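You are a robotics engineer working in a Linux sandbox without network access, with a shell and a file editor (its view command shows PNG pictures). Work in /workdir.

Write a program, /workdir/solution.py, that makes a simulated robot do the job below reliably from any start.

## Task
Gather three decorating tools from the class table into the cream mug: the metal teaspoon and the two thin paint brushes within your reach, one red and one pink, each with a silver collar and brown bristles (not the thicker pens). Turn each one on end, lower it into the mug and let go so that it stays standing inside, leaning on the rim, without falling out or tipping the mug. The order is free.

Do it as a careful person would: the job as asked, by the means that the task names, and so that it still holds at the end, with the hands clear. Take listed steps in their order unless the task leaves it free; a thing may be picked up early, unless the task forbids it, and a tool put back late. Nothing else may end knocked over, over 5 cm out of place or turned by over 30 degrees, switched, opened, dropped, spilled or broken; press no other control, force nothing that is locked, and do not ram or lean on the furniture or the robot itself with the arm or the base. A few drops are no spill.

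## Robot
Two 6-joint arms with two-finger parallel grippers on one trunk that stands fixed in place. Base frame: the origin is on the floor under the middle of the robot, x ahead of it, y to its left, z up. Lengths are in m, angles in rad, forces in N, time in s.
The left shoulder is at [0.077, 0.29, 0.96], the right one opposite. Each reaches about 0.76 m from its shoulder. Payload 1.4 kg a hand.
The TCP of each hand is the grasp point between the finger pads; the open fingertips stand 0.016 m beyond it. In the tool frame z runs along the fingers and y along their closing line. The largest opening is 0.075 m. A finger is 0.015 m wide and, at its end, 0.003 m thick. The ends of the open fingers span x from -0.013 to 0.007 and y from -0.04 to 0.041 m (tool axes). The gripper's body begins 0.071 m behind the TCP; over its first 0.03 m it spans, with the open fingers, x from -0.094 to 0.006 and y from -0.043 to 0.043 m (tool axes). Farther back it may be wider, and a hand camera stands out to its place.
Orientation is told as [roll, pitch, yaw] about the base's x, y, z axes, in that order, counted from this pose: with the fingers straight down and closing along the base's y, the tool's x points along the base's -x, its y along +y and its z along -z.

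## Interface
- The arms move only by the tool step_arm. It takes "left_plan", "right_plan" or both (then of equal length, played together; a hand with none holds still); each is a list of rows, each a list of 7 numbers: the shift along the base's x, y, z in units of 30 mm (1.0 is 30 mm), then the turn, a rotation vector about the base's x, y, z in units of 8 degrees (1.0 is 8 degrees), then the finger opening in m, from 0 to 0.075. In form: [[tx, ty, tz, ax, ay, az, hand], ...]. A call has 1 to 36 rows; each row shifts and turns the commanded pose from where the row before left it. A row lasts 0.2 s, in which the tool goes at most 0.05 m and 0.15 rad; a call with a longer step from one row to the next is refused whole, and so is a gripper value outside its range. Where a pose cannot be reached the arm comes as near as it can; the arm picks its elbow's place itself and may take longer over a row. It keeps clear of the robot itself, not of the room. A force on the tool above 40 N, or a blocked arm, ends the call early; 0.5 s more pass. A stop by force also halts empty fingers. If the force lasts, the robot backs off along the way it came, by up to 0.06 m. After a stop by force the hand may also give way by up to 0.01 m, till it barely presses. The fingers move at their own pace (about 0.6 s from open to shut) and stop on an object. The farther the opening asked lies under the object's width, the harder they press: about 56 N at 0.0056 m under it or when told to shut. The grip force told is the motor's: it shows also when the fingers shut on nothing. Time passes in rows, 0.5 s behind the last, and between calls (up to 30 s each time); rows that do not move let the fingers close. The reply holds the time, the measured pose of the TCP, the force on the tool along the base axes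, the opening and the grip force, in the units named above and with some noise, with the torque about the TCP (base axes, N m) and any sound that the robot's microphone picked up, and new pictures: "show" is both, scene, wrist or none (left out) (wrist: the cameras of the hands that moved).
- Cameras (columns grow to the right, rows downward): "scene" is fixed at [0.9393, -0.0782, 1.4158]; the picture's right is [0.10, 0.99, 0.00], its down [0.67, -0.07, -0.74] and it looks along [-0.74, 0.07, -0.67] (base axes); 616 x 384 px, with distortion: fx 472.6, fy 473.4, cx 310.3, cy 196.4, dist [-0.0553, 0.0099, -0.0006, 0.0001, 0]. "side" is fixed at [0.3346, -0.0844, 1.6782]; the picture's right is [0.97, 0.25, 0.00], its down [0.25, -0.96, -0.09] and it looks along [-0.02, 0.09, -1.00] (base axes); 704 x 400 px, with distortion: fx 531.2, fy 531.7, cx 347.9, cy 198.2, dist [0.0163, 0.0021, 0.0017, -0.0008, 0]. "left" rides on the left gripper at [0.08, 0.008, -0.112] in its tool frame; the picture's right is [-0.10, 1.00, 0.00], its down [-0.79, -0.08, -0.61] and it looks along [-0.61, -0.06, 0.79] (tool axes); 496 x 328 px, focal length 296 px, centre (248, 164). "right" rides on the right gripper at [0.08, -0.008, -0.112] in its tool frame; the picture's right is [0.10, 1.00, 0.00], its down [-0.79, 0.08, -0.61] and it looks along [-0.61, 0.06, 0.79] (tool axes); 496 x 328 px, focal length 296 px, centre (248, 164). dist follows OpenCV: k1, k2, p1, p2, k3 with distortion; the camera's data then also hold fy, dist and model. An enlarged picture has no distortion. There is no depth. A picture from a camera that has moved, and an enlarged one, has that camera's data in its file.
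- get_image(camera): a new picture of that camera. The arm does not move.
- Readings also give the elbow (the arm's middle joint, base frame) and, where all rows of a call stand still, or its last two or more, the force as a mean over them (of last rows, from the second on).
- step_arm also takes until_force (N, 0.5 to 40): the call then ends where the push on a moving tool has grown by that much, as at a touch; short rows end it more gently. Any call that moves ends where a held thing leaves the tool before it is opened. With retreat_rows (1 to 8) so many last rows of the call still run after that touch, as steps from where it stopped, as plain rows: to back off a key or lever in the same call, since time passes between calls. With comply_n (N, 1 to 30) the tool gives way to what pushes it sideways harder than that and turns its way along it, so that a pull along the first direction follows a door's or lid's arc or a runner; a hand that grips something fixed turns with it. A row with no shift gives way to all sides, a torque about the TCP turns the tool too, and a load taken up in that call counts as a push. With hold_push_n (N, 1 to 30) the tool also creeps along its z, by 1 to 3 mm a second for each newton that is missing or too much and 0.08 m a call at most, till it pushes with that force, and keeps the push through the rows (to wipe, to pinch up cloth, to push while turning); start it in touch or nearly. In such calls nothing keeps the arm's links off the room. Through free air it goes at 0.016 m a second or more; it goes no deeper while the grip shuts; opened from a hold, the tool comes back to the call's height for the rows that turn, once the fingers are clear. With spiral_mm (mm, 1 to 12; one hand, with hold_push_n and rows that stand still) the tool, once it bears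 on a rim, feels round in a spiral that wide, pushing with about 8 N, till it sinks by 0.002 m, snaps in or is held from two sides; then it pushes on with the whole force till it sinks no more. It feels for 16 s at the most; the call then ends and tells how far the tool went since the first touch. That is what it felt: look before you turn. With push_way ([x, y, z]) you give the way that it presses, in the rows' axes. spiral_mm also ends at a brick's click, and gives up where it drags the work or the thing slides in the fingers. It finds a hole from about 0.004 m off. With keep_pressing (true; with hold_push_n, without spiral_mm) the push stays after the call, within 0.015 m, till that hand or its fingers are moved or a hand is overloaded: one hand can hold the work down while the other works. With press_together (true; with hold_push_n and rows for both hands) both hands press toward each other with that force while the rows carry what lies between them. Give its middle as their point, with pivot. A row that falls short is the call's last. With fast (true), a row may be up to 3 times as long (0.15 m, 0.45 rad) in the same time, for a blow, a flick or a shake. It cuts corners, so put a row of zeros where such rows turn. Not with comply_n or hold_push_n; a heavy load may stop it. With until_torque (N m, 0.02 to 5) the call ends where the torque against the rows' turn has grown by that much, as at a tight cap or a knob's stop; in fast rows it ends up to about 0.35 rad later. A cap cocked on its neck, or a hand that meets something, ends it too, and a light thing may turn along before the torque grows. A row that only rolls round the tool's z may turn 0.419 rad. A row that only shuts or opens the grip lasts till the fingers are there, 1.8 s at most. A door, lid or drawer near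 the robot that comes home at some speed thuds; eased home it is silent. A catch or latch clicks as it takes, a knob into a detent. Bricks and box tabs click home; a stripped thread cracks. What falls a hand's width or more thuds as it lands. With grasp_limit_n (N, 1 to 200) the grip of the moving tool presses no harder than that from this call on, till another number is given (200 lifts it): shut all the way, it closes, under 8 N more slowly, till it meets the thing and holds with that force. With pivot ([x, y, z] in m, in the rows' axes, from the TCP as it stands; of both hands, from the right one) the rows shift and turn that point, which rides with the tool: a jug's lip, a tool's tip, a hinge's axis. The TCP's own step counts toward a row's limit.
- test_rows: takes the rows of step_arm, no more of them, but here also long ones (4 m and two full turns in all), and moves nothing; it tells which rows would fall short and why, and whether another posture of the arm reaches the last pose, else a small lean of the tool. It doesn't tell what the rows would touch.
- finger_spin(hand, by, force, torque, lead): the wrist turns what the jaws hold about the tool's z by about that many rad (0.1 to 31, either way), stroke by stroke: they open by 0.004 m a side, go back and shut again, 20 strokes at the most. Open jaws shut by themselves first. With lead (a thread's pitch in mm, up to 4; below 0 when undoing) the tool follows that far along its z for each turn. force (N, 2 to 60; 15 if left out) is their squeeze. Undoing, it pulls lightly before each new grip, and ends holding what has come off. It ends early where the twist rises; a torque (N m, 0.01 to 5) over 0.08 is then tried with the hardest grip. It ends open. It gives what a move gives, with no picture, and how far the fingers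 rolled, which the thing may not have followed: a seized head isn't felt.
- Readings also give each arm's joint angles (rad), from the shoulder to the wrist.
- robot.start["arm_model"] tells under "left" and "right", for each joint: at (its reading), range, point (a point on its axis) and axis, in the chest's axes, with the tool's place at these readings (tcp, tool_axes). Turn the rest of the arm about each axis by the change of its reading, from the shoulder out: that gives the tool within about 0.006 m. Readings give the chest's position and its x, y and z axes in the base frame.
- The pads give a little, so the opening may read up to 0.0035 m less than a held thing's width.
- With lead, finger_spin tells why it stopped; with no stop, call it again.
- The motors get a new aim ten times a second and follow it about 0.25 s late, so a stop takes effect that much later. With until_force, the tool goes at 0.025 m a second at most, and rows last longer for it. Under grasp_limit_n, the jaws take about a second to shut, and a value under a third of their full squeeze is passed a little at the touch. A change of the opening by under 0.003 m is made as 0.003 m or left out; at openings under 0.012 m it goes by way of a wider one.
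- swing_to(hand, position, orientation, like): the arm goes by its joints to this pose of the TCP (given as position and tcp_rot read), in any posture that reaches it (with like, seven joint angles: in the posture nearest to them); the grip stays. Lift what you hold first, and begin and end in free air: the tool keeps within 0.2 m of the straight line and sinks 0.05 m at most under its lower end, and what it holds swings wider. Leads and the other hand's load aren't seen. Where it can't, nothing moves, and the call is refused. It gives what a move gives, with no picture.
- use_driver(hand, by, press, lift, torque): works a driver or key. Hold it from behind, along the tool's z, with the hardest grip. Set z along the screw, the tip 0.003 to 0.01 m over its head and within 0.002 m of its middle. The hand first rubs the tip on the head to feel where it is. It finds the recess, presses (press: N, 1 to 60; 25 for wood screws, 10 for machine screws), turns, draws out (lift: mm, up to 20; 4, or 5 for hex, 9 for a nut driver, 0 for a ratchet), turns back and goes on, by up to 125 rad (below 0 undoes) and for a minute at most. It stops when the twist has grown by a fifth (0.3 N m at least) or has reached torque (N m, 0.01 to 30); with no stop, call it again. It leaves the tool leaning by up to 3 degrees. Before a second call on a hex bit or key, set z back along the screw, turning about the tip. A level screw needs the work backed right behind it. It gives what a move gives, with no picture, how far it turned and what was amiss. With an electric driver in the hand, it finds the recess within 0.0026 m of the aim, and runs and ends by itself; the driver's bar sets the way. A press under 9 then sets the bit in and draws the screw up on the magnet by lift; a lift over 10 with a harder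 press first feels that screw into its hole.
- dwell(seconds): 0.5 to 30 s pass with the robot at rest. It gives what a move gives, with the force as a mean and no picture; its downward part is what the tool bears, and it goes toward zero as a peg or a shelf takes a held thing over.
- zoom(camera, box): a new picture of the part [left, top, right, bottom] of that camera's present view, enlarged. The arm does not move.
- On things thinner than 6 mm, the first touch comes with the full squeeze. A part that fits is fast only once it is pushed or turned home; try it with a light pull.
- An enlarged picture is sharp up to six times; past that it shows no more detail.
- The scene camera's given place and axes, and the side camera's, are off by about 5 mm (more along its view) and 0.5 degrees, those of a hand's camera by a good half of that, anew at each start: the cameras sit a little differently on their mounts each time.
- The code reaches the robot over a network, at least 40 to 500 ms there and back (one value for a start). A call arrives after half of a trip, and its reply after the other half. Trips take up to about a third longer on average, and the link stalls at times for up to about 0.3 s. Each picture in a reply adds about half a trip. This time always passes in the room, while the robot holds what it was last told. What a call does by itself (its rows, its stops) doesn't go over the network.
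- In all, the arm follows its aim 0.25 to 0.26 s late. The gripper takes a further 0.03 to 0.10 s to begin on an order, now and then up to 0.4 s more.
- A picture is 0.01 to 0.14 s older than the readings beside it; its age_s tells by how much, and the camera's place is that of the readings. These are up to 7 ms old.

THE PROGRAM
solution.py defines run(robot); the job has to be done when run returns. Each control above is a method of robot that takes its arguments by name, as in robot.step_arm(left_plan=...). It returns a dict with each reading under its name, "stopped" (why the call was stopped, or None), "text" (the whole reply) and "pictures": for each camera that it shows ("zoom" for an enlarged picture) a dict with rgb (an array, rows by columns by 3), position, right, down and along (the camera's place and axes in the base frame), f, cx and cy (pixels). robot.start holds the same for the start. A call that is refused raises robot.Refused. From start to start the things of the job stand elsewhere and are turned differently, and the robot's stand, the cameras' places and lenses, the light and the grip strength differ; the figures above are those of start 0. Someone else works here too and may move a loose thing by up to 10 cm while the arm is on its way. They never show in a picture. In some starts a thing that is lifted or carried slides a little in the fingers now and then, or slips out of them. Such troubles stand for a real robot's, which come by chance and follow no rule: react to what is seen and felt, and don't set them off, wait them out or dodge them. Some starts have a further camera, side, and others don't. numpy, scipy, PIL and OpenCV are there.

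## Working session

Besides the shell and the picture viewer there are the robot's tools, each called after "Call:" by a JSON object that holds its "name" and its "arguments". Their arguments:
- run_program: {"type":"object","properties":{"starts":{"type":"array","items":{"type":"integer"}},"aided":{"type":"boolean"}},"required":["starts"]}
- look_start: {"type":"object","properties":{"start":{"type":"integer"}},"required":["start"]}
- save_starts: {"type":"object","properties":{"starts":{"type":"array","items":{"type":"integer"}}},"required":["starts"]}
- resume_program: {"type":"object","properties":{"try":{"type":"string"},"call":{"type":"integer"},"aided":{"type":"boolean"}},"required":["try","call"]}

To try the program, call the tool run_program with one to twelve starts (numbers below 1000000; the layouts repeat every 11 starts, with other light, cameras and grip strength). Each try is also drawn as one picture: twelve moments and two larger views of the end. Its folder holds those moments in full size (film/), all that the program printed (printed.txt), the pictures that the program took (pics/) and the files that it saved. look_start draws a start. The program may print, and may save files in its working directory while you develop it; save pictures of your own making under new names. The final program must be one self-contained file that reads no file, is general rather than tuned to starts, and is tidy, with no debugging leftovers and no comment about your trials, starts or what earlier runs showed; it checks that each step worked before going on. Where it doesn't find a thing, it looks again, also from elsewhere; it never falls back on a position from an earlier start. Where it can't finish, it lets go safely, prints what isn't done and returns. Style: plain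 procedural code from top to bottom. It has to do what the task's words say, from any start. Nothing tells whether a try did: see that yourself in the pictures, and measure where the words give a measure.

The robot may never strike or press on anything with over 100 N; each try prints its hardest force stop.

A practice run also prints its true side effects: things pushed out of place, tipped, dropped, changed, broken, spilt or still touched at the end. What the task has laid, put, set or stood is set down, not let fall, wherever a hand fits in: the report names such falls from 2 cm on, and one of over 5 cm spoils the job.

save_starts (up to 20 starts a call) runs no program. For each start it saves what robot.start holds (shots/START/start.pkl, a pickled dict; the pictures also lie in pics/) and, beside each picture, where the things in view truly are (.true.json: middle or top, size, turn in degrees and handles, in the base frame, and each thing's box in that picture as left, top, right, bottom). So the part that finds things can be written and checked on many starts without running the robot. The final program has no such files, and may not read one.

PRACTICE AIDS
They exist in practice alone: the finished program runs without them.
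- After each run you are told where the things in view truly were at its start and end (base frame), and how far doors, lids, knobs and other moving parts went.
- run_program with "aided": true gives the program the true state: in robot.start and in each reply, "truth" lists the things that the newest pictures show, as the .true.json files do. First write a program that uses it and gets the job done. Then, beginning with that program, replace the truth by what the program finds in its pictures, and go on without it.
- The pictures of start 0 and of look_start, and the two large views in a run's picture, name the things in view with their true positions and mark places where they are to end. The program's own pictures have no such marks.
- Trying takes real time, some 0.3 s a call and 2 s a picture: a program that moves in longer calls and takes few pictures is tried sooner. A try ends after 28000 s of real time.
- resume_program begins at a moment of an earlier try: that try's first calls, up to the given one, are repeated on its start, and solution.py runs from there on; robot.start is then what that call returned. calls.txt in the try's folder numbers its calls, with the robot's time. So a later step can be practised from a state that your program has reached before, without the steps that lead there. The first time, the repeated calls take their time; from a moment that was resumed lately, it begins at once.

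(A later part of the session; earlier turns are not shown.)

```bash
cd /workdir && cat src/a_core.py src/b_vision.py
```

```text
"""Stand the teaspoon and the two thin paint brushes in the cream mug."""
from functools import partial

import cv2
import numpy as np
from scipy.optimize import least_squares
from scipy.spatial.transform import Rotation

TABLE = 0.73
UP = np.array([0.0, 0.0, 1.0])
SIDE = {"left": 1, "right": -1}


# ---------------------------------------------------------------- geometry

def turn(vector):
    return Rotation.from_rotvec(vector).as_matrix()


def heading(angle):
    return np.stack([np.cos(angle), np.sin(angle), 0.0 * angle], -1)


def norm(vector):
    return np.linalg.norm(vector, axis=-1)


def grid(*values):
    """All combinations of the given values, one flat array for each."""
    return [a.ravel() for a in np.meshgrid(*values, indexing="ij")]


def hand_axes(yaw, tilt, roll):
    """Tool axes that look along yaw, with the fingers tilted forward and rolled sideways."""
    angles = np.stack(np.broadcast_arrays(-tilt, roll, yaw), -1)
    return Rotation.from_euler("yxz", angles).as_matrix() @ np.diag([-1.0, 1.0, -1.0])


# -------------------------------------------------------------- kinematics
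# Both arms are described by the same six angles: swing, shoulder, elbow, wrist pitch,
# wrist yaw and roll. All functions take batches.

UPPER_ARM, FOREARM, FOREARM_BEND, WRIST_LINK, SHOULDER_OUT = 0.264, 0.2522, 0.2408, 0.0739, 0.02
WRIST_TO_TCP = np.array([0.044, 0.0, 0.1665])
JOINT_LOW = np.radians([-100, -60, 24, -76, 14, -111])
JOINT_HIGH = np.radians([100, 105, 150, 76, 166, 111])
LOW_WEIGHT = np.array([1, 1, 0.2, 1, 1, 1])


def shoulder(hand):
    return np.array([0.06, 0.3 * SIDE[hand], 0.96])


def arm_corners(hand, q):
    """Places of the shoulder, the elbow and the two joints of the wrist, along the first axis."""
    swing, lift, elbow, pitch = np.moveaxis(q, -1, 0)[:4, ..., None]
    out = heading(swing[..., 0])
    links = (UPPER_ARM, lift), (FOREARM, lift + elbow - FOREARM_BEND), (WRIST_LINK, lift + elbow + pitch)
    return np.cumsum([shoulder(hand) + SHOULDER_OUT * out] + [length * (np.sin(a) * out + np.cos(a) * UP) for length, a in links], 0)


def tool_pose(hand, q):
    forearm_end, wrist = arm_corners(hand, q)[2:]
    link, across = (wrist - forearm_end) / WRIST_LINK, heading(q[..., 0] + np.pi / 2)
    yaw, roll = q[..., 4:5], q[..., 5:]
    z = np.sin(yaw) * link + np.cos(yaw) * across
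    y = np.sin(yaw) * across - np.cos(yaw) * link
    x = np.cross(y, z)
    axes = np.stack([np.cos(roll) * x - np.sin(roll) * y, np.sin(roll) * x + np.cos(roll) * y, z], -1)
    return wrist + axes @ WRIST_TO_TCP, axes


def arm_points(hand, q):
    """Points along the middle of the arm, from the shoulder to the gripper's body."""
    corners = arm_corners(hand, q)
    corners = np.concatenate([corners, [corners[-1] + 0.09 * tool_pose(hand, q)[1][..., 2]]])
    shares = [np.linspace(a, b, count + 1)[1:] for a, b, count in zip(corners, corners[1:], (4, 4, 1, 2))]
    return np.moveaxis(np.concatenate(shares), 0, -2)


def joints_for(hand, position, axes):
    """Joint angles that give a tool pose; beyond reach, those of the stretched arm."""
    wrist = position - axes @ WRIST_TO_TCP - shoulder(hand)
    swing = np.arctan2(wrist[..., 1], wrist[..., 0])
    out = np.einsum("...i,...ij->...j", heading(swing), axes)
    across = np.einsum("...i,...ij->...j", heading(swing + np.pi / 2), axes)
    link = np.arctan2(out[..., 2], axes[..., 2, 2]) % (2 * np.pi)
    reach = norm(wrist[..., :2]) - SHOULDER_OUT - WRIST_LINK * np.sin(link)
    rise = wrist[..., 2] - WRIST_LINK * np.cos(link)
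    cosine = (reach ** 2 + rise ** 2 - UPPER_ARM ** 2 - FOREARM ** 2) / (2 * UPPER_ARM * FOREARM)
    bend = np.arccos(np.clip(cosine, -1, 1))
    lift = np.arctan2(reach, rise) - np.arctan2(FOREARM * np.sin(bend), UPPER_ARM + FOREARM * np.cos(bend))
    elbow = bend + FOREARM_BEND
    yaw = np.arccos(np.clip(across[..., 2], -1, 1))
    return np.stack([swing, lift, elbow, link - lift - elbow, yaw, np.arctan2(-across[..., 0], across[..., 1])], -1)


def joint_room(q):
    """Room of the tightest joint, negative outside its range. A nearly stretched elbow has little reach to give."""
    return np.minimum((q - JOINT_LOW) * LOW_WEIGHT, JOINT_HIGH - q).min(-1)


# ----------------------------------------------------------------- cameras
# A view is a picture with its camera's calibrated place ("at") and axes.

def project(view, points):
    local = (np.asarray(points) - view["at"]) @ view["axes"]
    depth = np.maximum(local[..., 2], 1e-3)
    return np.stack([view["f"] * local[..., 0] / depth + view["cx"],
                     view["f"] * local[..., 1] / depth + view["cy"]], -1)


def on_plane(view, pixels, height):
    """Where the rays through the pixels meet a level plane."""
    pixels = np.asarray(pixels, float)
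    local = np.stack([(pixels[..., 0] - view["cx"]) / view["f"], (pixels[..., 1] - view["cy"]) / view["f"],
                      np.ones(pixels.shape[:-1])], -1)
    rays = local @ view["axes"].T
    return view["at"] + rays * ((height - view["at"][2]) / np.minimum(rays[..., 2], -0.02))[..., None]


def sample(view, image, points):
    """Values of an image of the view at a two-dimensional array of points, and which of them it shows."""
    pixels = (project(view, points) - 0.5).astype(np.float32)
    shown = cv2.remap(view["clear"], pixels, None, cv2.INTER_NEAREST) > 0
    return cv2.remap(image, pixels, None, cv2.INTER_LINEAR, borderMode=cv2.BORDER_REPLICATE), shown


def plane_points(centre, half, step, height):
    """A square grid on a level plane: x grows with the column, y with the row."""
    offsets = step * np.arange(-round(half / step), round(half / step) + 1)
    x, y = np.meshgrid(centre[0] + offsets, centre[1] + offsets)
    return np.stack([x, y, np.full_like(x, height)], -1)


def blur(image, sigma, mask=None):
    image = image.astype(np.float32)
    if mask is None:
        return cv2.GaussianBlur(image, (0, 0), sigma)
    weight = (mask if image.ndim == 2 else np.dstack([mask] * image.shape[2])).astype(np.float32)
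    return blur(image * weight, sigma) / (blur(weight, sigma) + 1e-6)


def disc(radius):
    return cv2.getStructuringElement(cv2.MORPH_ELLIPSE, (2 * radius + 1, 2 * radius + 1))


# ---------------------------------------------------------- the hand's shape
# In the tool frame. The fingers are wedges: straight on the camera's side, sloping on the other.

FINGER_EDGE = np.array([[0.006, 0.016], [0.006, 0.0], [0.006, -0.015], [0.006, -0.03], [0.006, -0.045],
                        [-0.006, 0.016], [-0.014, 0.008], [-0.022, 0.0], [-0.032, -0.01], [-0.042, -0.02],
                        [-0.054, -0.03], [-0.072, -0.043], [-0.097, -0.051]])
CARRIAGE = np.stack(grid([-0.097, -0.065, -0.03, 0.006], [-0.046, -0.023, 0.0, 0.023, 0.046], [-0.056, -0.085]), -1)
CAMERA_MOUNT = np.array([[0.03, 0.0, -0.118], [0.055, 0.0, -0.118], [0.075, 0.0, -0.118], [0.088, 0.0, -0.138]]
                        + [[x, y, z] for x, z in ((0.088, -0.107), (0.104, -0.123)) for y in (-0.02, 0.0, 0.02)])
WRIST = np.stack(grid([-0.075, -0.044, -0.013], [-0.03, 0.03], [-0.12, -0.16, -0.2]), -1)
WIDE_OPEN = 0.075


def finger_thickness(z):
    return np.interp(z, [-0.043, -0.009, 0.016], [0.027, 0.007, 0.003])


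def finger_points(opening, sign):
    x, z = FINGER_EDGE.T
    return np.concatenate([np.stack([x, sign * (opening / 2 + share * finger_thickness(z)), z], -1) for share in (0, 1)])


def hand_points(opening):
    return np.concatenate([finger_points(opening, 1), finger_points(opening, -1), CARRIAGE, CAMERA_MOUNT, WRIST])


def gap_to_box(points, low, high):
    outside = np.maximum(np.subtract(low, points), np.subtract(points, high))
    return norm(np.maximum(outside, 0)) + np.minimum(outside.max(-1), 0)


def gap_to_hand(position, axes, opening, points):
    """Distance of each of the points from the solid hand, for a batch of poses."""
    local = (points - position[..., None, :]) @ axes
    x, y, z = np.moveaxis(local, -1, 0)
    slope = np.interp(z, FINGER_EDGE[:4:-1, 1], FINGER_EDGE[:4:-1, 0])
    fingers = np.max([z - 0.016, -0.056 - z, x - 0.006, 0.7 * (slope - x), np.abs(y) - opening / 2 - finger_thickness(z)], 0)
    return np.min([fingers] + [gap_to_box(local, part.min(0), part.max(0)) for part in (CARRIAGE, CAMERA_MOUNT, WRIST)], 0)


def placed(position, axes, points):
    """Points of the tool frame in the base frame, for a batch of poses."""
    return position[..., None, :] + points @ np.swapaxes(axes, -1, -2)


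# ------------------------------------------------------------- calibration
# The motors' angles and the cameras' mounts are all a little off. One error vector holds
# the scene camera's turn and shift and, for each arm, six joint offsets and its camera's
# turn and shift. Each hand picture of the table is matched with the scene camera's and refines it.

SCENE_ERROR = slice(0, 6)
JOINT_ERROR = {"left": slice(6, 12), "right": slice(18, 24)}
MOUNT_ERROR = {"left": slice(12, 18), "right": slice(24, 30)}
ERROR_SPREAD = np.array([0.008] * 3 + [0.006] * 3 + 2 * ([0.012, 0.02, 0.02, 0.05, 0.04, 0.04] + [0.005] * 3 + [0.004] * 3))
JOINT_PLAY = np.radians([0.15, 0.2, 0.2, 0.35, 0.35, 0.3])
SHARPNESS = 0.00075
FINGERTIPS = np.array([[0.0055, -0.0387, 0.0155], [0.0055, 0.0387, 0.0155]])


def read_joints(reply, hand):
    swing, lift, _, elbow, pitch, yaw, roll = reply[hand + "_joint angles"]
    side = SIDE[hand]
    return np.array([-side * swing, lift, elbow, pitch, np.pi / 2 - side * (yaw - np.pi / 2), side * roll])


def picture_axes(picture):
    return Rotation.from_matrix(np.stack([picture["right"], picture["down"], picture["along"]], -1)).as_matrix()


def make_rig(robot):
    """Everything that is known about the robot and the table."""
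    rig = {"robot": robot, "reply": robot.start, "error": np.zeros(30), "doubt": np.diag(ERROR_SPREAD ** 2),
           "scene_at": np.array(robot.start["pictures"]["scene"]["position"]), "mount": {}, "cast": {}, "opening": {},
           "hands": list(SIDE), "mug": None, "standing": {}}
    for hand in SIDE:
        picture = robot.start["pictures"][hand]
        position, axes = tool_pose(hand, read_joints(robot.start, hand))
        rig["mount"][hand] = ((picture["position"] - position) @ axes, axes.T @ picture_axes(picture))
        rig["opening"][hand] = float(np.clip(robot.start[hand + "_opening"], 0, WIDE_OPEN))
    return rig


def true_joints(rig, hand):
    return read_joints(rig["reply"], hand) + rig["error"][JOINT_ERROR[hand]]


def calibrated(rig, view, error=None):
    """The view with its camera placed by the given, or else the present, calibration."""
    error = rig["error"] if error is None else error
    hand = view["camera"]
    if hand == "scene":
        slip = error[SCENE_ERROR]
        return dict(view, at=view["position"] + slip[3:], axes=turn(slip[:3]) @ view["given_axes"])
    slip = error[MOUNT_ERROR[hand]]
    position, axes = tool_pose(hand, view["joints"] + error[JOINT_ERROR[hand]])
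    offset, mount_axes = rig["mount"][hand]
    return dict(view, at=position + axes @ (offset + slip[3:]), axes=axes @ turn(slip[:3]) @ mount_axes,
                tool=(position, axes))


def make_view(rig, camera, picture):
    """A calibrated view, with a mask of the pixels that a hand camera's own fingers leave clear."""
    clear = picture.get("filled", np.ones(picture["rgb"].shape[:2])).astype(np.uint8)
    view = dict(picture, camera=camera, given_axes=picture_axes(picture), clear=clear, cast=rig["cast"].get(camera),
                rgb=picture["rgb"].astype(np.float32))
    if camera != "scene":
        view["joints"] = read_joints(rig["reply"], camera)
    view = calibrated(rig, view)
    if camera != "scene":
        opening = rig["reply"][camera + "_opening"]
        for part in (finger_points(opening, 1), finger_points(opening, -1), CARRIAGE * [1, 1.6, 1]):
            outline = cv2.convexHull(project(view, placed(*view["tool"], part)).astype(np.int32))
            cv2.fillConvexPoly(view["clear"], outline, 0)
        view["clear"] = cv2.erode(view["clear"], disc(3))
    return view


def hand_view(rig, hand):
    step(rig, hand, [[0.0] * 6 + [rig["opening"][hand]]], show="wrist")
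    return make_view(rig, hand, rig["reply"]["pictures"][hand])


def stitched(tiles):
    """Enlarged pictures from one camera joined into one, with their exposures evened out."""
    size, f = np.array(tiles[0]["rgb"].shape[1::-1]), tiles[0]["f"]
    corners = np.array([(np.outer([0, 1], size) - [tile["cx"], tile["cy"]]) * f / tile["f"] for tile in tiles])
    low = corners.min((0, 1))
    width, height = np.ceil(corners.max((0, 1)) - low).astype(int)
    ramp = np.outer(*(np.minimum(np.arange(n), np.arange(n)[::-1]) + 0.5 for n in size[::-1]))
    total, weight = np.zeros((height, width, 3), np.float32), np.zeros((height, width, 1), np.float32)
    for tile, corner in zip(tiles, corners):
        scale = f / tile["f"]
        placing = np.c_[scale * np.eye(2), corner[0] - low + (scale - 1) / 2]
        rgb = cv2.warpAffine(tile["rgb"].astype(np.float32), placing, (width, height), borderMode=cv2.BORDER_REPLICATE)
        share = cv2.warpAffine(ramp.astype(np.float32), placing, (width, height))[..., None]
        both = (share * weight)[..., 0] > 0
        gain = np.median((total[both] / weight[both] + 1) / (rgb[both] + 1), 0) if both.any() else 1
        total, weight = total + gain * rgb * share, weight + share
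    rgb = np.where(weight > 0.1, total / (weight + 1e-6), np.median(tiles[0]["rgb"], (0, 1)))
    return dict(tiles[0], rgb=rgb, cx=-low[0], cy=-low[1], filled=weight[..., 0] > 0.1)


def scene_view(rig, points):
    """A sharp picture from the scene camera that covers the points, as far as it sees them."""
    whole = make_view(rig, "scene", rig["robot"].start["pictures"]["scene"])
    size, pixels = np.array(whole["rgb"].shape[1::-1]), project(whole, points)
    part = size / np.clip(norm(points.mean(0) - whole["at"]) / whole["f"] / SHARPNESS, 1, 6)
    spare = np.maximum(part - np.ptp(pixels, axis=0), 0) / 2
    first, last = np.clip([pixels.min(0) - spare, pixels.max(0) + spare - part], 0, size - part)
    counts = np.ceil((last - first) / (0.88 * part) - 0.05).astype(int) + 1
    corners = np.stack(grid(*map(np.linspace, first, last, counts)), -1)
    tiles = [rig["robot"].zoom(camera="scene", box=np.r_[corner, corner + part].tolist())["pictures"]["zoom"]
             for corner in corners]
    return make_view(rig, "scene", stitched(tiles))


def refine(rig, misfit):
    """Fold a measurement into the calibration, unless it disagrees with what is known."""
    root = np.linalg.cholesky(rig["doubt"])
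    fit = least_squares(lambda v: np.r_[v, misfit(rig["error"] + root @ v)], np.zeros(30), method="lm")
    if norm(fit.x) > 7:
        return False
    rig["error"] = rig["error"] + root @ fit.x
    rig["doubt"] = root @ np.linalg.inv(fit.jac.T @ fit.jac) @ root.T
    return True


def texture(view, points):
    """Fine pattern of the table, free of the cameras' brightness, and where it is seen."""
< truncated lines 317-464 >
...g colours of the view, with the grey of the table cloth and the mat made neutral."""
    cast = colour_cast([view]) if view["cast"] is None else view["cast"]
    return np.log(blur(view["rgb"], 0.6) + 10) - cast - grey_of(view, cast, 0.1)[1]


def standing_out(colours, size):
    """How far each pixel's log colour lies from the median of its surround."""
    levels = np.clip(64 * colours + 190, 0, 255).astype(np.uint8)
    return cv2.absdiff(levels, cv2.medianBlur(levels, 2 * int(size / 2) + 3)).max(2) / 64


def with_marks(view, spot, before=None):
    """The view with maps of its edges and of how much each pixel looks like paint, is red, is thin and glints.

    With an earlier view from the same place, the things that have not changed are left out.
    """
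    millimetre = 0.001 * view["f"] / norm(spot - view["at"])
    colours = balanced(view)
    red, green, blue = colours.transpose(2, 0, 1)
    paint = soft(np.minimum(red - green, red + blue - 2 * green), 0.06, 0.36)
    tint = blur(np.dstack([red - green, green - blue]), 2 * millimetre)
    steel = (soft(tint[..., 0], -0.14, -0.05) * soft(tint[..., 0], 0.3, 0.18) * soft(tint[..., 1], 0.55, 0.35)
             * soft(blur(green, 2 * millimetre), -1.6, -1.1))
    if before is not None:
        scale = view["f"] / before["f"]
        shift = [view[key] - scale * before[key] + (scale - 1) / 2 for key in ("cx", "cy")]
        change = colours - cv2.warpAffine(balanced(before), np.c_[scale * np.eye(2), shift], green.shape[::-1])
        colours, steel = change - np.median(change, (0, 1)), 1
        paint = paint * soft(np.abs(colours).max(2), 0.1, 0.25)
    thin = np.tanh(blur(standing_out(colours, 20 * millimetre), 0.8 * millimetre) / 0.2) * (1 - paint)
    glint = steel * np.tanh(blur(standing_out(colours, 10 * millimetre), 2.5 * millimetre) / 0.15)
    down, right = np.gradient(blur(colours, 0.25 * millimetre), 1 / millimetre, axis=(0, 1))
    edges = blur(np.dstack([part.mean(2) for part in (down ** 2 - right ** 2, -2 * down * right, down ** 2 + right ** 2)]),
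                 0.8 * millimetre)
    return dict(view, marks=np.dstack([paint, (red - green) / 0.15, thin, glint]).astype(np.float32),
                edges=edges[..., :2] / (edges[..., 2:] + EDGE ** 2))


def tool_parts(name):
    """Each part's mark, stations along the tool, offsets of its inside and surround, and weight.

    A negative weight stands for places where the mark has to be absent.
    """
    length = LENGTH[name]
    if name == "teaspoon":
        return [(THIN, np.linspace(0.003, 0.088, 10), 0.0015, 0.01, 0.7),
                (GLINT, np.linspace(0.105, 0.131, 4), 0.007, 0.024, 1),
                (THIN, np.array([-0.013, -0.009, -0.005]), 0.0, 0.01, -0.5)]
    return [(PAINT, np.linspace(0.003, length - 0.037, 16), 0.001, 0.007, 1),
            (THIN, length - np.array([0.028, 0.023, 0.018]), 0.001, 0.008, 0.2),
            (REDNESS, length - np.array([0.009, 0.006]), 0.0, 0.007, 0.4),
            (PAINT, np.r_[-0.008, -0.003, length - np.array([0.031, 0.025, 0.019])], 0.0, 0.02, -1)]


def outline_match(view, points, in_sight):
    """How well the picture's edges run along each of the lines of points."""
    middles = (points[:, 1:] + points[:, :-1]) / 2
    edges, seen = sample(view, view["edges"], middles)
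    run = np.diff(project(view, points), axis=1) @ [1, 1j]
    agreement = np.real((edges @ [1, -1j]) * (run / (np.abs(run) + 1e-6)) ** 2)
    return np.maximum(np.where(seen & in_sight(middles), agreement, 0.2).mean(1), 0)


def likeness(view, name, tails, ways, ups, in_sight=lambda points: True):
    """How well a marked view shows the tool in each of the poses, from 0 to 1."""
    across = np.cross(tails - view["at"], ways)
    across /= norm(across)[:, None]
    result = np.ones(len(tails))
    for mark, stations, inside, outside, weight in tool_parts(name):
        arch = np.interp(stations, *SPOON_ARCH) * (name == "teaspoon")
        spine = tails[:, None] + stations[:, None] * ways[:, None] + arch[:, None] * ups[:, None]
        points = spine[:, :, None] + np.array([-inside, inside, -outside, outside])[:, None] * across[:, None, None]
        values, shown = sample(view, view["marks"], points.reshape(len(tails), -1, 3))
        values, shown = values.reshape(len(tails), -1, 4, 4), shown.reshape(len(tails), -1, 4)
        seen = shown[..., :2].all(-1) & in_sight(spine)
        contrast = np.clip(values[..., :2, mark].mean(-1) - (values[..., 2:, mark] * shown[..., 2:]).max(-1), 0, 1)
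        evidence = np.where(seen, contrast if weight > 0 else 1 - contrast, 0.3 if weight > 0 else 0.8).mean(1)
        if mark == PAINT and weight > 0:
            redder = soft((values[..., :2, REDNESS].mean(-1) * seen).max(1), 3.5, 4.4)
            evidence *= 0.5 + 0.5 * (redder if name == "red brush" else 1 - redder)
        result *= 1 - abs(weight) * (1 - evidence)
    if name == "teaspoon":
        axes = np.stack(np.broadcast_arrays(ways, np.cross(ups, ways), ups), -1)
        left, right, bowl = (outline_match(view, placed(tails, axes, line), in_sight) for line in SPOON_OUTLINE)
        result = np.sqrt(result * (left + right) / 2 * soft(bowl, 0.1, 0.7))
    return result


def best_fit(score, guesses, steps, keep=6):
    """Improve the best few guesses on ever finer grids; gives the best values and their score."""
    scores = np.concatenate([score(guesses[i:i + 4000]) for i in range(0, len(guesses), 4000)])
    nudges = np.stack(grid(*[step * np.array([0, -2, -1, 1, 2]) if step else [0] for step in steps]), -1)
    found = []
    for _ in range(keep):
        values = guesses[scores.argmax()]
        scores[(np.abs(guesses - values) <= 5 * np.array(steps)).all(1)] = -1
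        for scale in (2, 1, 1, 0.5, 0.25):
            tried = score(values + scale * nudges)
            values = values + scale * nudges[tried.argmax()]
        found.append((values, tried.max()))
    return max(found, key=lambda fit: fit[1])


def middle_of(name, pose):
    return pose["tail"] + LENGTH[name] / 2 * pose["way"]


def fit_lying(view, name, anchor, guesses):
    """The best pose on the table, either side up, from guesses of the angle and of a point at anchor from the tail."""
    def poses(values):
        ways = heading(values[:, 2])
        return np.c_[values[:, :2], np.full(len(values), LYING_HEIGHT[name])] - anchor * ways, ways, values[:, 3:] * UP

    def score(values):
        return likeness(view, name, *poses(values)) * np.where(values[:, 3] > 0, 1, 0.88)

    index, face = grid(np.arange(len(guesses)), [1, -1] if name == "teaspoon" else [1])
    values, best = best_fit(score, np.c_[guesses[index], face], [0.0015, 0.0015, 0.02, 0])
    return {key: vectors[0] for key, vectors in zip(("tail", "way", "up"), poses(values[None]))}, best


def find_lying(view, name, centre, half):
    """The tool on the table within a square: its pose and its likeness."""
    view = with_marks(view, centre)
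    points = plane_points(centre, half, 0.002, LYING_HEIGHT[name])
    marks, seen = sample(view, view["marks"], points)
    if name == "teaspoon":
        anchor, mark = BOWL_MIDDLE, blur(marks[..., GLINT] * seen, 4) - blur(marks[..., GLINT] * seen, 12)
        likely = (mark > 0.2) & (mark > 0.9 * cv2.dilate(mark, disc(5)))
    else:
        anchor, mark = LENGTH[name] / 2, marks[..., PAINT] * seen
        likely = (mark > 0.6) & (cv2.blur(mark, (13, 13)) < 0.6)
    likely &= within_reach(points)
    if not likely.any():
        return None, 0.0
    spots = points[likely][np.argsort(-mark[likely])[:1200]]
    index, angle = grid(np.arange(len(spots)), np.radians(np.arange(0, 360, 3)))
    return fit_lying(view, name, anchor, np.c_[spots[index, :2], angle])


def refind_lying(view, name, tail, way):
    """The tool close to where it was seen before: its pose and its likeness."""
    along, aside, angle = grid(np.linspace(-0.018, 0.018, 13), np.linspace(-0.012, 0.012, 13), np.linspace(-0.1, 0.1, 7))
    middles = tail + (LENGTH[name] / 2 + along[:, None]) * way + aside[:, None] * np.cross(UP, way)
    guesses = np.c_[middles[:, :2], np.arctan2(way[1], way[0]) + angle]
    return fit_lying(with_marks(view, middles.mean(0)), name, LENGTH[name] / 2, guesses)


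def within_reach(points):
    return np.minimum(*(norm(points - shoulder(hand)) for hand in SIDE)) < 0.8


# ------------------------------------------------------------- seeing the mug

MUG_FLOOR, MUG_RIM, MUG_INNER, MUG_OUTER = TABLE + 0.009, TABLE + 0.097, 0.035, 0.039
HANDLE_TOP, HANDLE_OUT = TABLE + 0.086, 0.077
AROUND = heading(np.radians(np.arange(0, 360, 10)))


def cream_marks(view):
    """Maps of the brightness and of how well the colour fits the mug's glaze."""
    red, green, blue = balanced(view).transpose(2, 0, 1)
    warm, yellow = blur(red - green, 1), blur(green - blue, 1)
    cream = soft(yellow, 0.03, 0.08) * soft(yellow, 0.28, 0.22) * soft(warm, -0.05, -0.01) * soft(warm, 0.13, 0.09)
    return np.dstack([green, cream]).astype(np.float32)


def find_mug(view, centre, half):
    """The mug within a square, by its bright rim round a shaded inside: the middle of its foot and its likeness."""
    marks = cream_marks(view)

    def score(values):
        middles = np.c_[values, np.full(len(values), MUG_RIM)][:, None]
        (rim, rim_seen), (wall, seen), (deep, _) = (sample(view, marks, middles + radius * AROUND)
                                                    for radius in (0.037, 0.0325, 0.026))
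        evidence = np.tanh(np.maximum(rim[..., 0] - wall[..., 0], 0) / 0.25) * np.maximum(wall[..., 1], deep[..., 1])
        return np.where(rim_seen & seen, evidence, 0.15).mean(1)

    points = plane_points(centre, half, 0.003, MUG_RIM)
    inside, seen = sample(view, marks, points)
    likely = (cv2.dilate(blur(inside[..., 1] * seen, 4), disc(5)) > 0.3) & within_reach(points)
    if not likely.any():
        return None, 0.0
    values, best = best_fit(score, points[likely][:, :2], [0.0015, 0.0015])
    return np.r_[values, TABLE], best


# ------------------------------------------- seeing tools in the hand and the mug

def past_mug(view, mug, points):
    """Which of the points the mug's wall does not hide."""
    rays = view["at"] - points
    at_rim = points + rays * (np.maximum(MUG_RIM - points[..., 2], 0) / rays[..., 2])[..., None]
    inside = norm((points - mug)[..., :2]) < MUG_OUTER
    return (points[..., 2] > MUG_RIM) | (inside == (norm((at_rim - mug)[..., :2]) < MUG_OUTER - 0.004 * inside))


def without(view, points):
    """The view with the part masked that a solid body round the points covers."""
    return dict(view, clear=cv2.fillConvexPoly(view["clear"].copy(), cv2.convexHull(project(view, points).astype(np.int32)), 0))


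def ends(name, foot, rise, head_up):
    """Tail and way of a tool that is given by its lower end."""
    return (foot, rise) if head_up else (foot + LENGTH[name] * rise, -rise)


def find_held(view, before, name, grip, pose, opening, mug):
    """The grip that a view shows, as the tool may have slid and turned between the pads, and its likeness."""
    position, axes = pose
    view = with_marks(view, position, before)
    pinch = grip["foot"] + (LENGTH[name] - 0.02) * grip["rise"]
    spread = np.array([0.7, 0.06, 0.025, 0.025])
    for part in (finger_points(opening, 1), finger_points(opening, -1), CARRIAGE, WRIST):
        if norm(placed(position, axes, part).mean(0) - view["at"]) < norm(position - view["at"]) + 0.01:
            view = without(view, placed(position, axes, part))

    def grips(values):
        swing = turn(values[:, :1] * [0, 1, 0])
        rise, up = swing @ grip["rise"], swing @ grip["up"]
        return pinch + values[:, 2:3] * [0, 1, 0] + values[:, 3:] * up - (LENGTH[name] - 0.02 + values[:, 1:2]) * rise, rise, up

    def score(values):
        foot, rise, up = (vector @ axes.T for vector in grips(values))
        found = likeness(view, name, *ends(name, position + foot, rise, grip["by_head"]), up, lambda p: past_mug(view, mug, p))
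        return found / (1 + norm(values / spread) ** 2)

    guesses = np.stack(grid(np.linspace(-1.5, 1.5, 101), np.linspace(-0.03, 0.03, 11), *[np.linspace(-0.009, 0.009, 7)] * 2), -1)
    values, best = best_fit(score, guesses, [0.015, 0.002, 0.001, 0.001])
    foot, rise, up = grips(values[None])
    return dict(grip, foot=foot[0], rise=rise[0], up=up[0]), best * (1 + norm(values / spread) ** 2)


def rim_cover(view, mug, angles):
    """How surely something dark covers the bright rim in each of the directions, seen from above."""
    around = np.radians(np.arange(0, 360, 3))
    ring = mug + (MUG_RIM - TABLE) * UP + np.array([0.036, 0.037, 0.038])[:, None, None] * heading(around)
    colours, seen = sample(view, balanced(view), ring)
    light = colours[..., 1].max(0)
    cover = np.where(seen.all(0), soft(np.median(light) - light, 0.12, 0.33), 0.3)
    return np.interp(angles, around, np.max([np.roll(cover, shift) for shift in range(-3, 4)], 0), period=2 * np.pi)


def leaning(feet, toward, out):
    """Feet and rises, counted from the mug's place, of tools that lean on the rim in the given directions."""
    feet = np.c_[feet, np.full(len(feet), MUG_FLOOR + 0.002 - TABLE)]
    rises = (MUG_RIM - TABLE) * UP + out * heading(toward) - feet
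    return feet, rises / norm(rises)[:, None]


def find_standing(views, mugs, name, expected):
    """The tool in the mug, from views with the mug's place in each: how it leans on the rim, and its likeness."""
    views = [with_marks(view, mug + 0.06 * UP) for view, mug in zip(views, mugs)]
    angles = np.radians(np.arange(0, 360, 5))
    cover = np.prod([np.ones(len(angles))] + [rim_cover(view, mug, angles) for view, mug in zip(views, mugs) if view["camera"] != "scene"], 0)

    def seen(values):
        feet, rises = leaning(values[:, :2], values[:, 2], values[:, 3:4])
        ups = np.cross(rises, heading(values[:, 2] + np.pi / 2 * values[:, 4]))
        ups /= norm(ups)[:, None]
        found = [likeness(view, name, *ends(name, mug + feet, rises, expected["by_head"]), ups, lambda p: past_mug(view, mug, p))
                 * soft(norm(np.cross(rises, view["at"] - mug - feet)) / norm(view["at"] - mug), 0.03, 0.15)
                 for view, mug in zip(views, mugs)]
        possible = (norm(values[:, :2]) < MUG_INNER) & (np.abs(values[:, 3] - 0.03) < 0.01)
        return np.mean(found, 0) * np.interp(values[:, 2], angles, cover, period=2 * np.pi) * possible, feet, rises

    def score(values):
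        found, _, rises = seen(values)
        return found / (1 + norm(rises - expected["rise"]) ** 2)

    across = np.linspace(-0.03, 0.03, 11)
    guesses = np.stack(grid(across, across, angles, [0.03], range(4 if name == "teaspoon" else 1)), -1)
    values, _ = best_fit(score, guesses[norm(guesses[:, :2]) < MUG_INNER], [0.002, 0.002, 0.04, 0.002, 0])
    found, feet, rises = seen(values[None])
    return dict(expected, foot=feet[0], rise=rises[0]), found[0]
```

```bash
cd /workdir && sed -n 314,431p src/a_core.py && sed -n 1,36p src/b_vision.py
```

```text
def texture(view, points):
    """Fine pattern of the table, free of the cameras' brightness, and where it is seen."""
    colours, seen = sample(view, view["rgb"], points)
    light = np.log(colours.mean(2) + 10)
    return np.tanh((blur(light, 1, seen) - blur(light, 5, seen)) / 0.05) * seen, seen


def table_matches(rig, view, step_size, reach):
    """Pairs of table points, as the hand camera and as the scene camera place the same patch."""
    middle = on_plane(view, [view["cx"], view["cy"] / 2], TABLE)
    points = plane_points(middle, 0.22 + reach * step_size, step_size, TABLE)
    own, seen = texture(view, points)
    known, _ = texture(calibrated(rig, rig["survey"]), points)
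    patch = 13
    seen &= norm(points - view["at"]) < 4 * (view["at"][2] - TABLE)
    seen = cv2.erode(seen.astype(np.uint8), np.ones((2 * patch + 5, 2 * patch + 5)))
    places = np.arange(patch + reach, len(points) - patch - reach, 8)
    pairs = []
    for row, col in zip(*grid(places, places)):
        if not seen[row, col]:
            continue
        piece = own[row - patch:row + patch + 1, col - patch:col + patch + 1]
        area = known[row - patch - reach:row + patch + reach + 1, col - patch - reach:col + patch + reach + 1]
        fit = cv2.matchTemplate(area, piece, cv2.TM_CCOEFF_NORMED)
        _, best, _, (x, y) = cv2.minMaxLoc(fit)
        if best < 0.55 or not (1 < x < 2 * reach - 1 and 1 < y < 2 * reach - 1):
            continue
        near = fit[y - 2:y + 3, x - 2:x + 3]
        if best - max(near[::4].max(), near[:, ::4].max()) < 0.03:
            continue
        fine = [(a - b) / (2 * (a + b - 2 * best) - 1e-9) for a, b in (near[2, 1:4:2], near[1:4:2, 2])]
        pairs.append([points[row, col], points[row, col] + step_size * np.r_[np.add([x, y], fine) - reach, 0]])
    return np.reshape(pairs, (-1, 2, 3))


def register(rig, view, coarse=False):
    """Refine the calibration with a hand view of the table. Gives the corrected view, or None."""
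    joints = JOINT_ERROR[view["camera"]]
    rig["doubt"][joints, joints] += np.diag(JOINT_PLAY ** 2)
    before = rig["error"], rig["doubt"]
    scene = calibrated(rig, rig["survey"])
    for step_size, reach in ([(0.002, 32)] if coarse else []) + [(0.001, 14), (0.001, 5)]:
        view, scene = calibrated(rig, view), calibrated(rig, scene)
        pairs = table_matches(rig, view, step_size, reach)
        rig["error"], rig["doubt"] = before
        if len(pairs) < 12:
            return None
        _, agree = cv2.findHomography(pairs[:, 0, :2] / step_size, pairs[:, 1, :2] / step_size, cv2.RANSAC, 1.2)
        pairs = pairs[agree.ravel() > 0]
        if len(pairs) < 12:
            return None
        own, known = project(view, pairs[:, 0]), project(scene, pairs[:, 1])
        noise = 0.5 * step_size * np.sqrt(len(pairs) / 12)

        def misfit(error):
            apart = on_plane(calibrated(rig, view, error), own, TABLE) - on_plane(calibrated(rig, scene, error), known, TABLE)
            return apart[:, :2].ravel() / noise

        if not refine(rig, misfit):
            return None
    return calibrated(rig, view)


def register_fingertips(rig, views):
    """Find the open fingertips in several views of one hand camera and refine its mount."""
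    brightest = np.max([blur(view["rgb"].max(2), 0.6) for view in views], 0)
    view, found = calibrated(rig, views[-1]), []
    for col, row in project(view, placed(*view["tool"], FINGERTIPS)).astype(int):
        window = cv2.resize(brightest[row - 24:row + 32, col - 24:col + 24], None, fx=4, fy=4, interpolation=cv2.INTER_CUBIC)
        dark = window < (np.percentile(window, 3) + np.percentile(window, 70)) / 2
        _, labels = cv2.connectedComponents(cv2.morphologyEx(dark.astype(np.uint8), cv2.MORPH_OPEN, disc(4)))
        rows, cols = np.nonzero(labels == np.bincount(labels[-1], labels[-1] > 0).argmax())
        found.append([col - 24 + (cols[rows < rows.min() + 5].mean() + 0.5) / 4, row - 24 + rows.min() / 4])

    def misfit(error):
        moved = calibrated(rig, view, error)
        return (project(moved, placed(*moved["tool"], FINGERTIPS)) - found).ravel() / 0.6

    return refine(rig, misfit)


# ------------------------------------------------------------------ motion

def step(rig, hand, rows, **options):
    """Play rows on one arm; gives the reason for a stop, or None."""
    rows = np.array(rows, float).tolist()
    for first in range(0, len(rows), 36):
        try:
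            rig["reply"] = rig["robot"].step_arm(**{hand + "_plan": rows[first:first + 36]}, **options)
        except rig["robot"].Refused as refusal:
            return f"the move was refused: {refusal}"
        if rig["reply"]["stopped"]:
            return rig["reply"]["stopped"]
    return None


def turns_between(axes):
    return Rotation.from_matrix(axes[1:] @ np.swapaxes(axes[:-1], 1, 2)).as_rotvec()


def follow(rig, hand, waypoints, pace=0.04, **options):
    """Move through true joint positions, by at most pace metres a row."""
    corners = np.vstack([true_joints(rig, hand), waypoints])
    path = np.concatenate([np.linspace(a, b, 30) for a, b in zip(corners, corners[1:])])
    positions, axes = tool_pose(hand, path)
    effort = np.maximum(norm(np.diff(positions, axis=0)) / pace, norm(turns_between(axes)) / min(5 * pace, 0.13))
    progress = np.r_[0, np.cumsum(effort)]
    marks = np.linspace(0, progress[-1], int(progress[-1]) + 2)
    path = np.stack([np.interp(marks, progress, joint) for joint in path.T], -1)
    positions, axes = tool_pose(hand, path - rig["error"][JOINT_ERROR[hand]])
    rows = np.c_[np.diff(positions, axis=0) / 0.03, turns_between(axes) / np.radians(8), np.full(len(path) - 1, rig["opening"][hand])]
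    return step(rig, hand, rows, **options)


def set_opening(rig, hand, opening, **options):
    rig["opening"][hand] = opening
    return step(rig, hand, [[0.0] * 6 + [opening]] * 2, **options)
# ----------------------------------------------------------- seeing the tools
# A tool's pose is the place of its tail end, the way from there to its head, and where its hollow side faces ("up").

LENGTH = {"teaspoon": 0.140, "red brush": 0.135, "pink brush": 0.155}
LYING_HEIGHT = {"teaspoon": TABLE + 0.009, "red brush": TABLE + 0.0035, "pink brush": TABLE + 0.0035}
BOWL_MIDDLE = 0.1175
SPOON_ARCH = [0, 0.022, 0.085, 0.1], [-0.0055, -0.007, 0.006, 0.0005]
SPOON_OUTLINE = [np.stack([along, side * np.interp(along, [0.015, 0.08], [0.004, 0.0015]), np.interp(along, *SPOON_ARCH)], -1)
                 for along in [np.linspace(0.002, 0.09, 10)] for side in (1, -1)]
SPOON_OUTLINE.append([BOWL_MIDDLE, 0, 0.0005] + [0.023, 0.0145, 0] * heading(np.linspace(-2.8, 2.8, 21)))
PAINT, REDNESS, THIN, GLINT = range(4)
EDGE = 0.05


def soft(value, low, high):
    return np.clip((value - low) / (high - low), 0, 1)


def grey_of(view, cast, spread):
    """Log colour of the view's bright pixels that are tinted like the cast: mostly the table cloth and the mat."""
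    some = np.log(blur(view["rgb"], 0.6)[::4, ::4][view["clear"][::4, ::4] > 0] + 10)
    grey = some[(np.ptp(some - cast, axis=1) < spread) & (some[:, 1] > np.median(some[:, 1]))]
    return np.median(grey, 0) if len(grey) > 200 else np.median(some) + cast


def colour_cast(views):
    """The tint of a camera, from views that are filled by the table."""
    grey = np.median([grey_of(view, np.zeros(3), 0.3) for view in views], 0)
    return grey - grey[1]


def balanced(view):
    """Log colours of the view, with the grey of the table cloth and the mat made neutral."""
    cast = colour_cast([view]) if view["cast"] is None else view["cast"]
    return np.log(blur(view["rgb"], 0.6) + 10) - cast - grey_of(view, cast, 0.1)[1]
```

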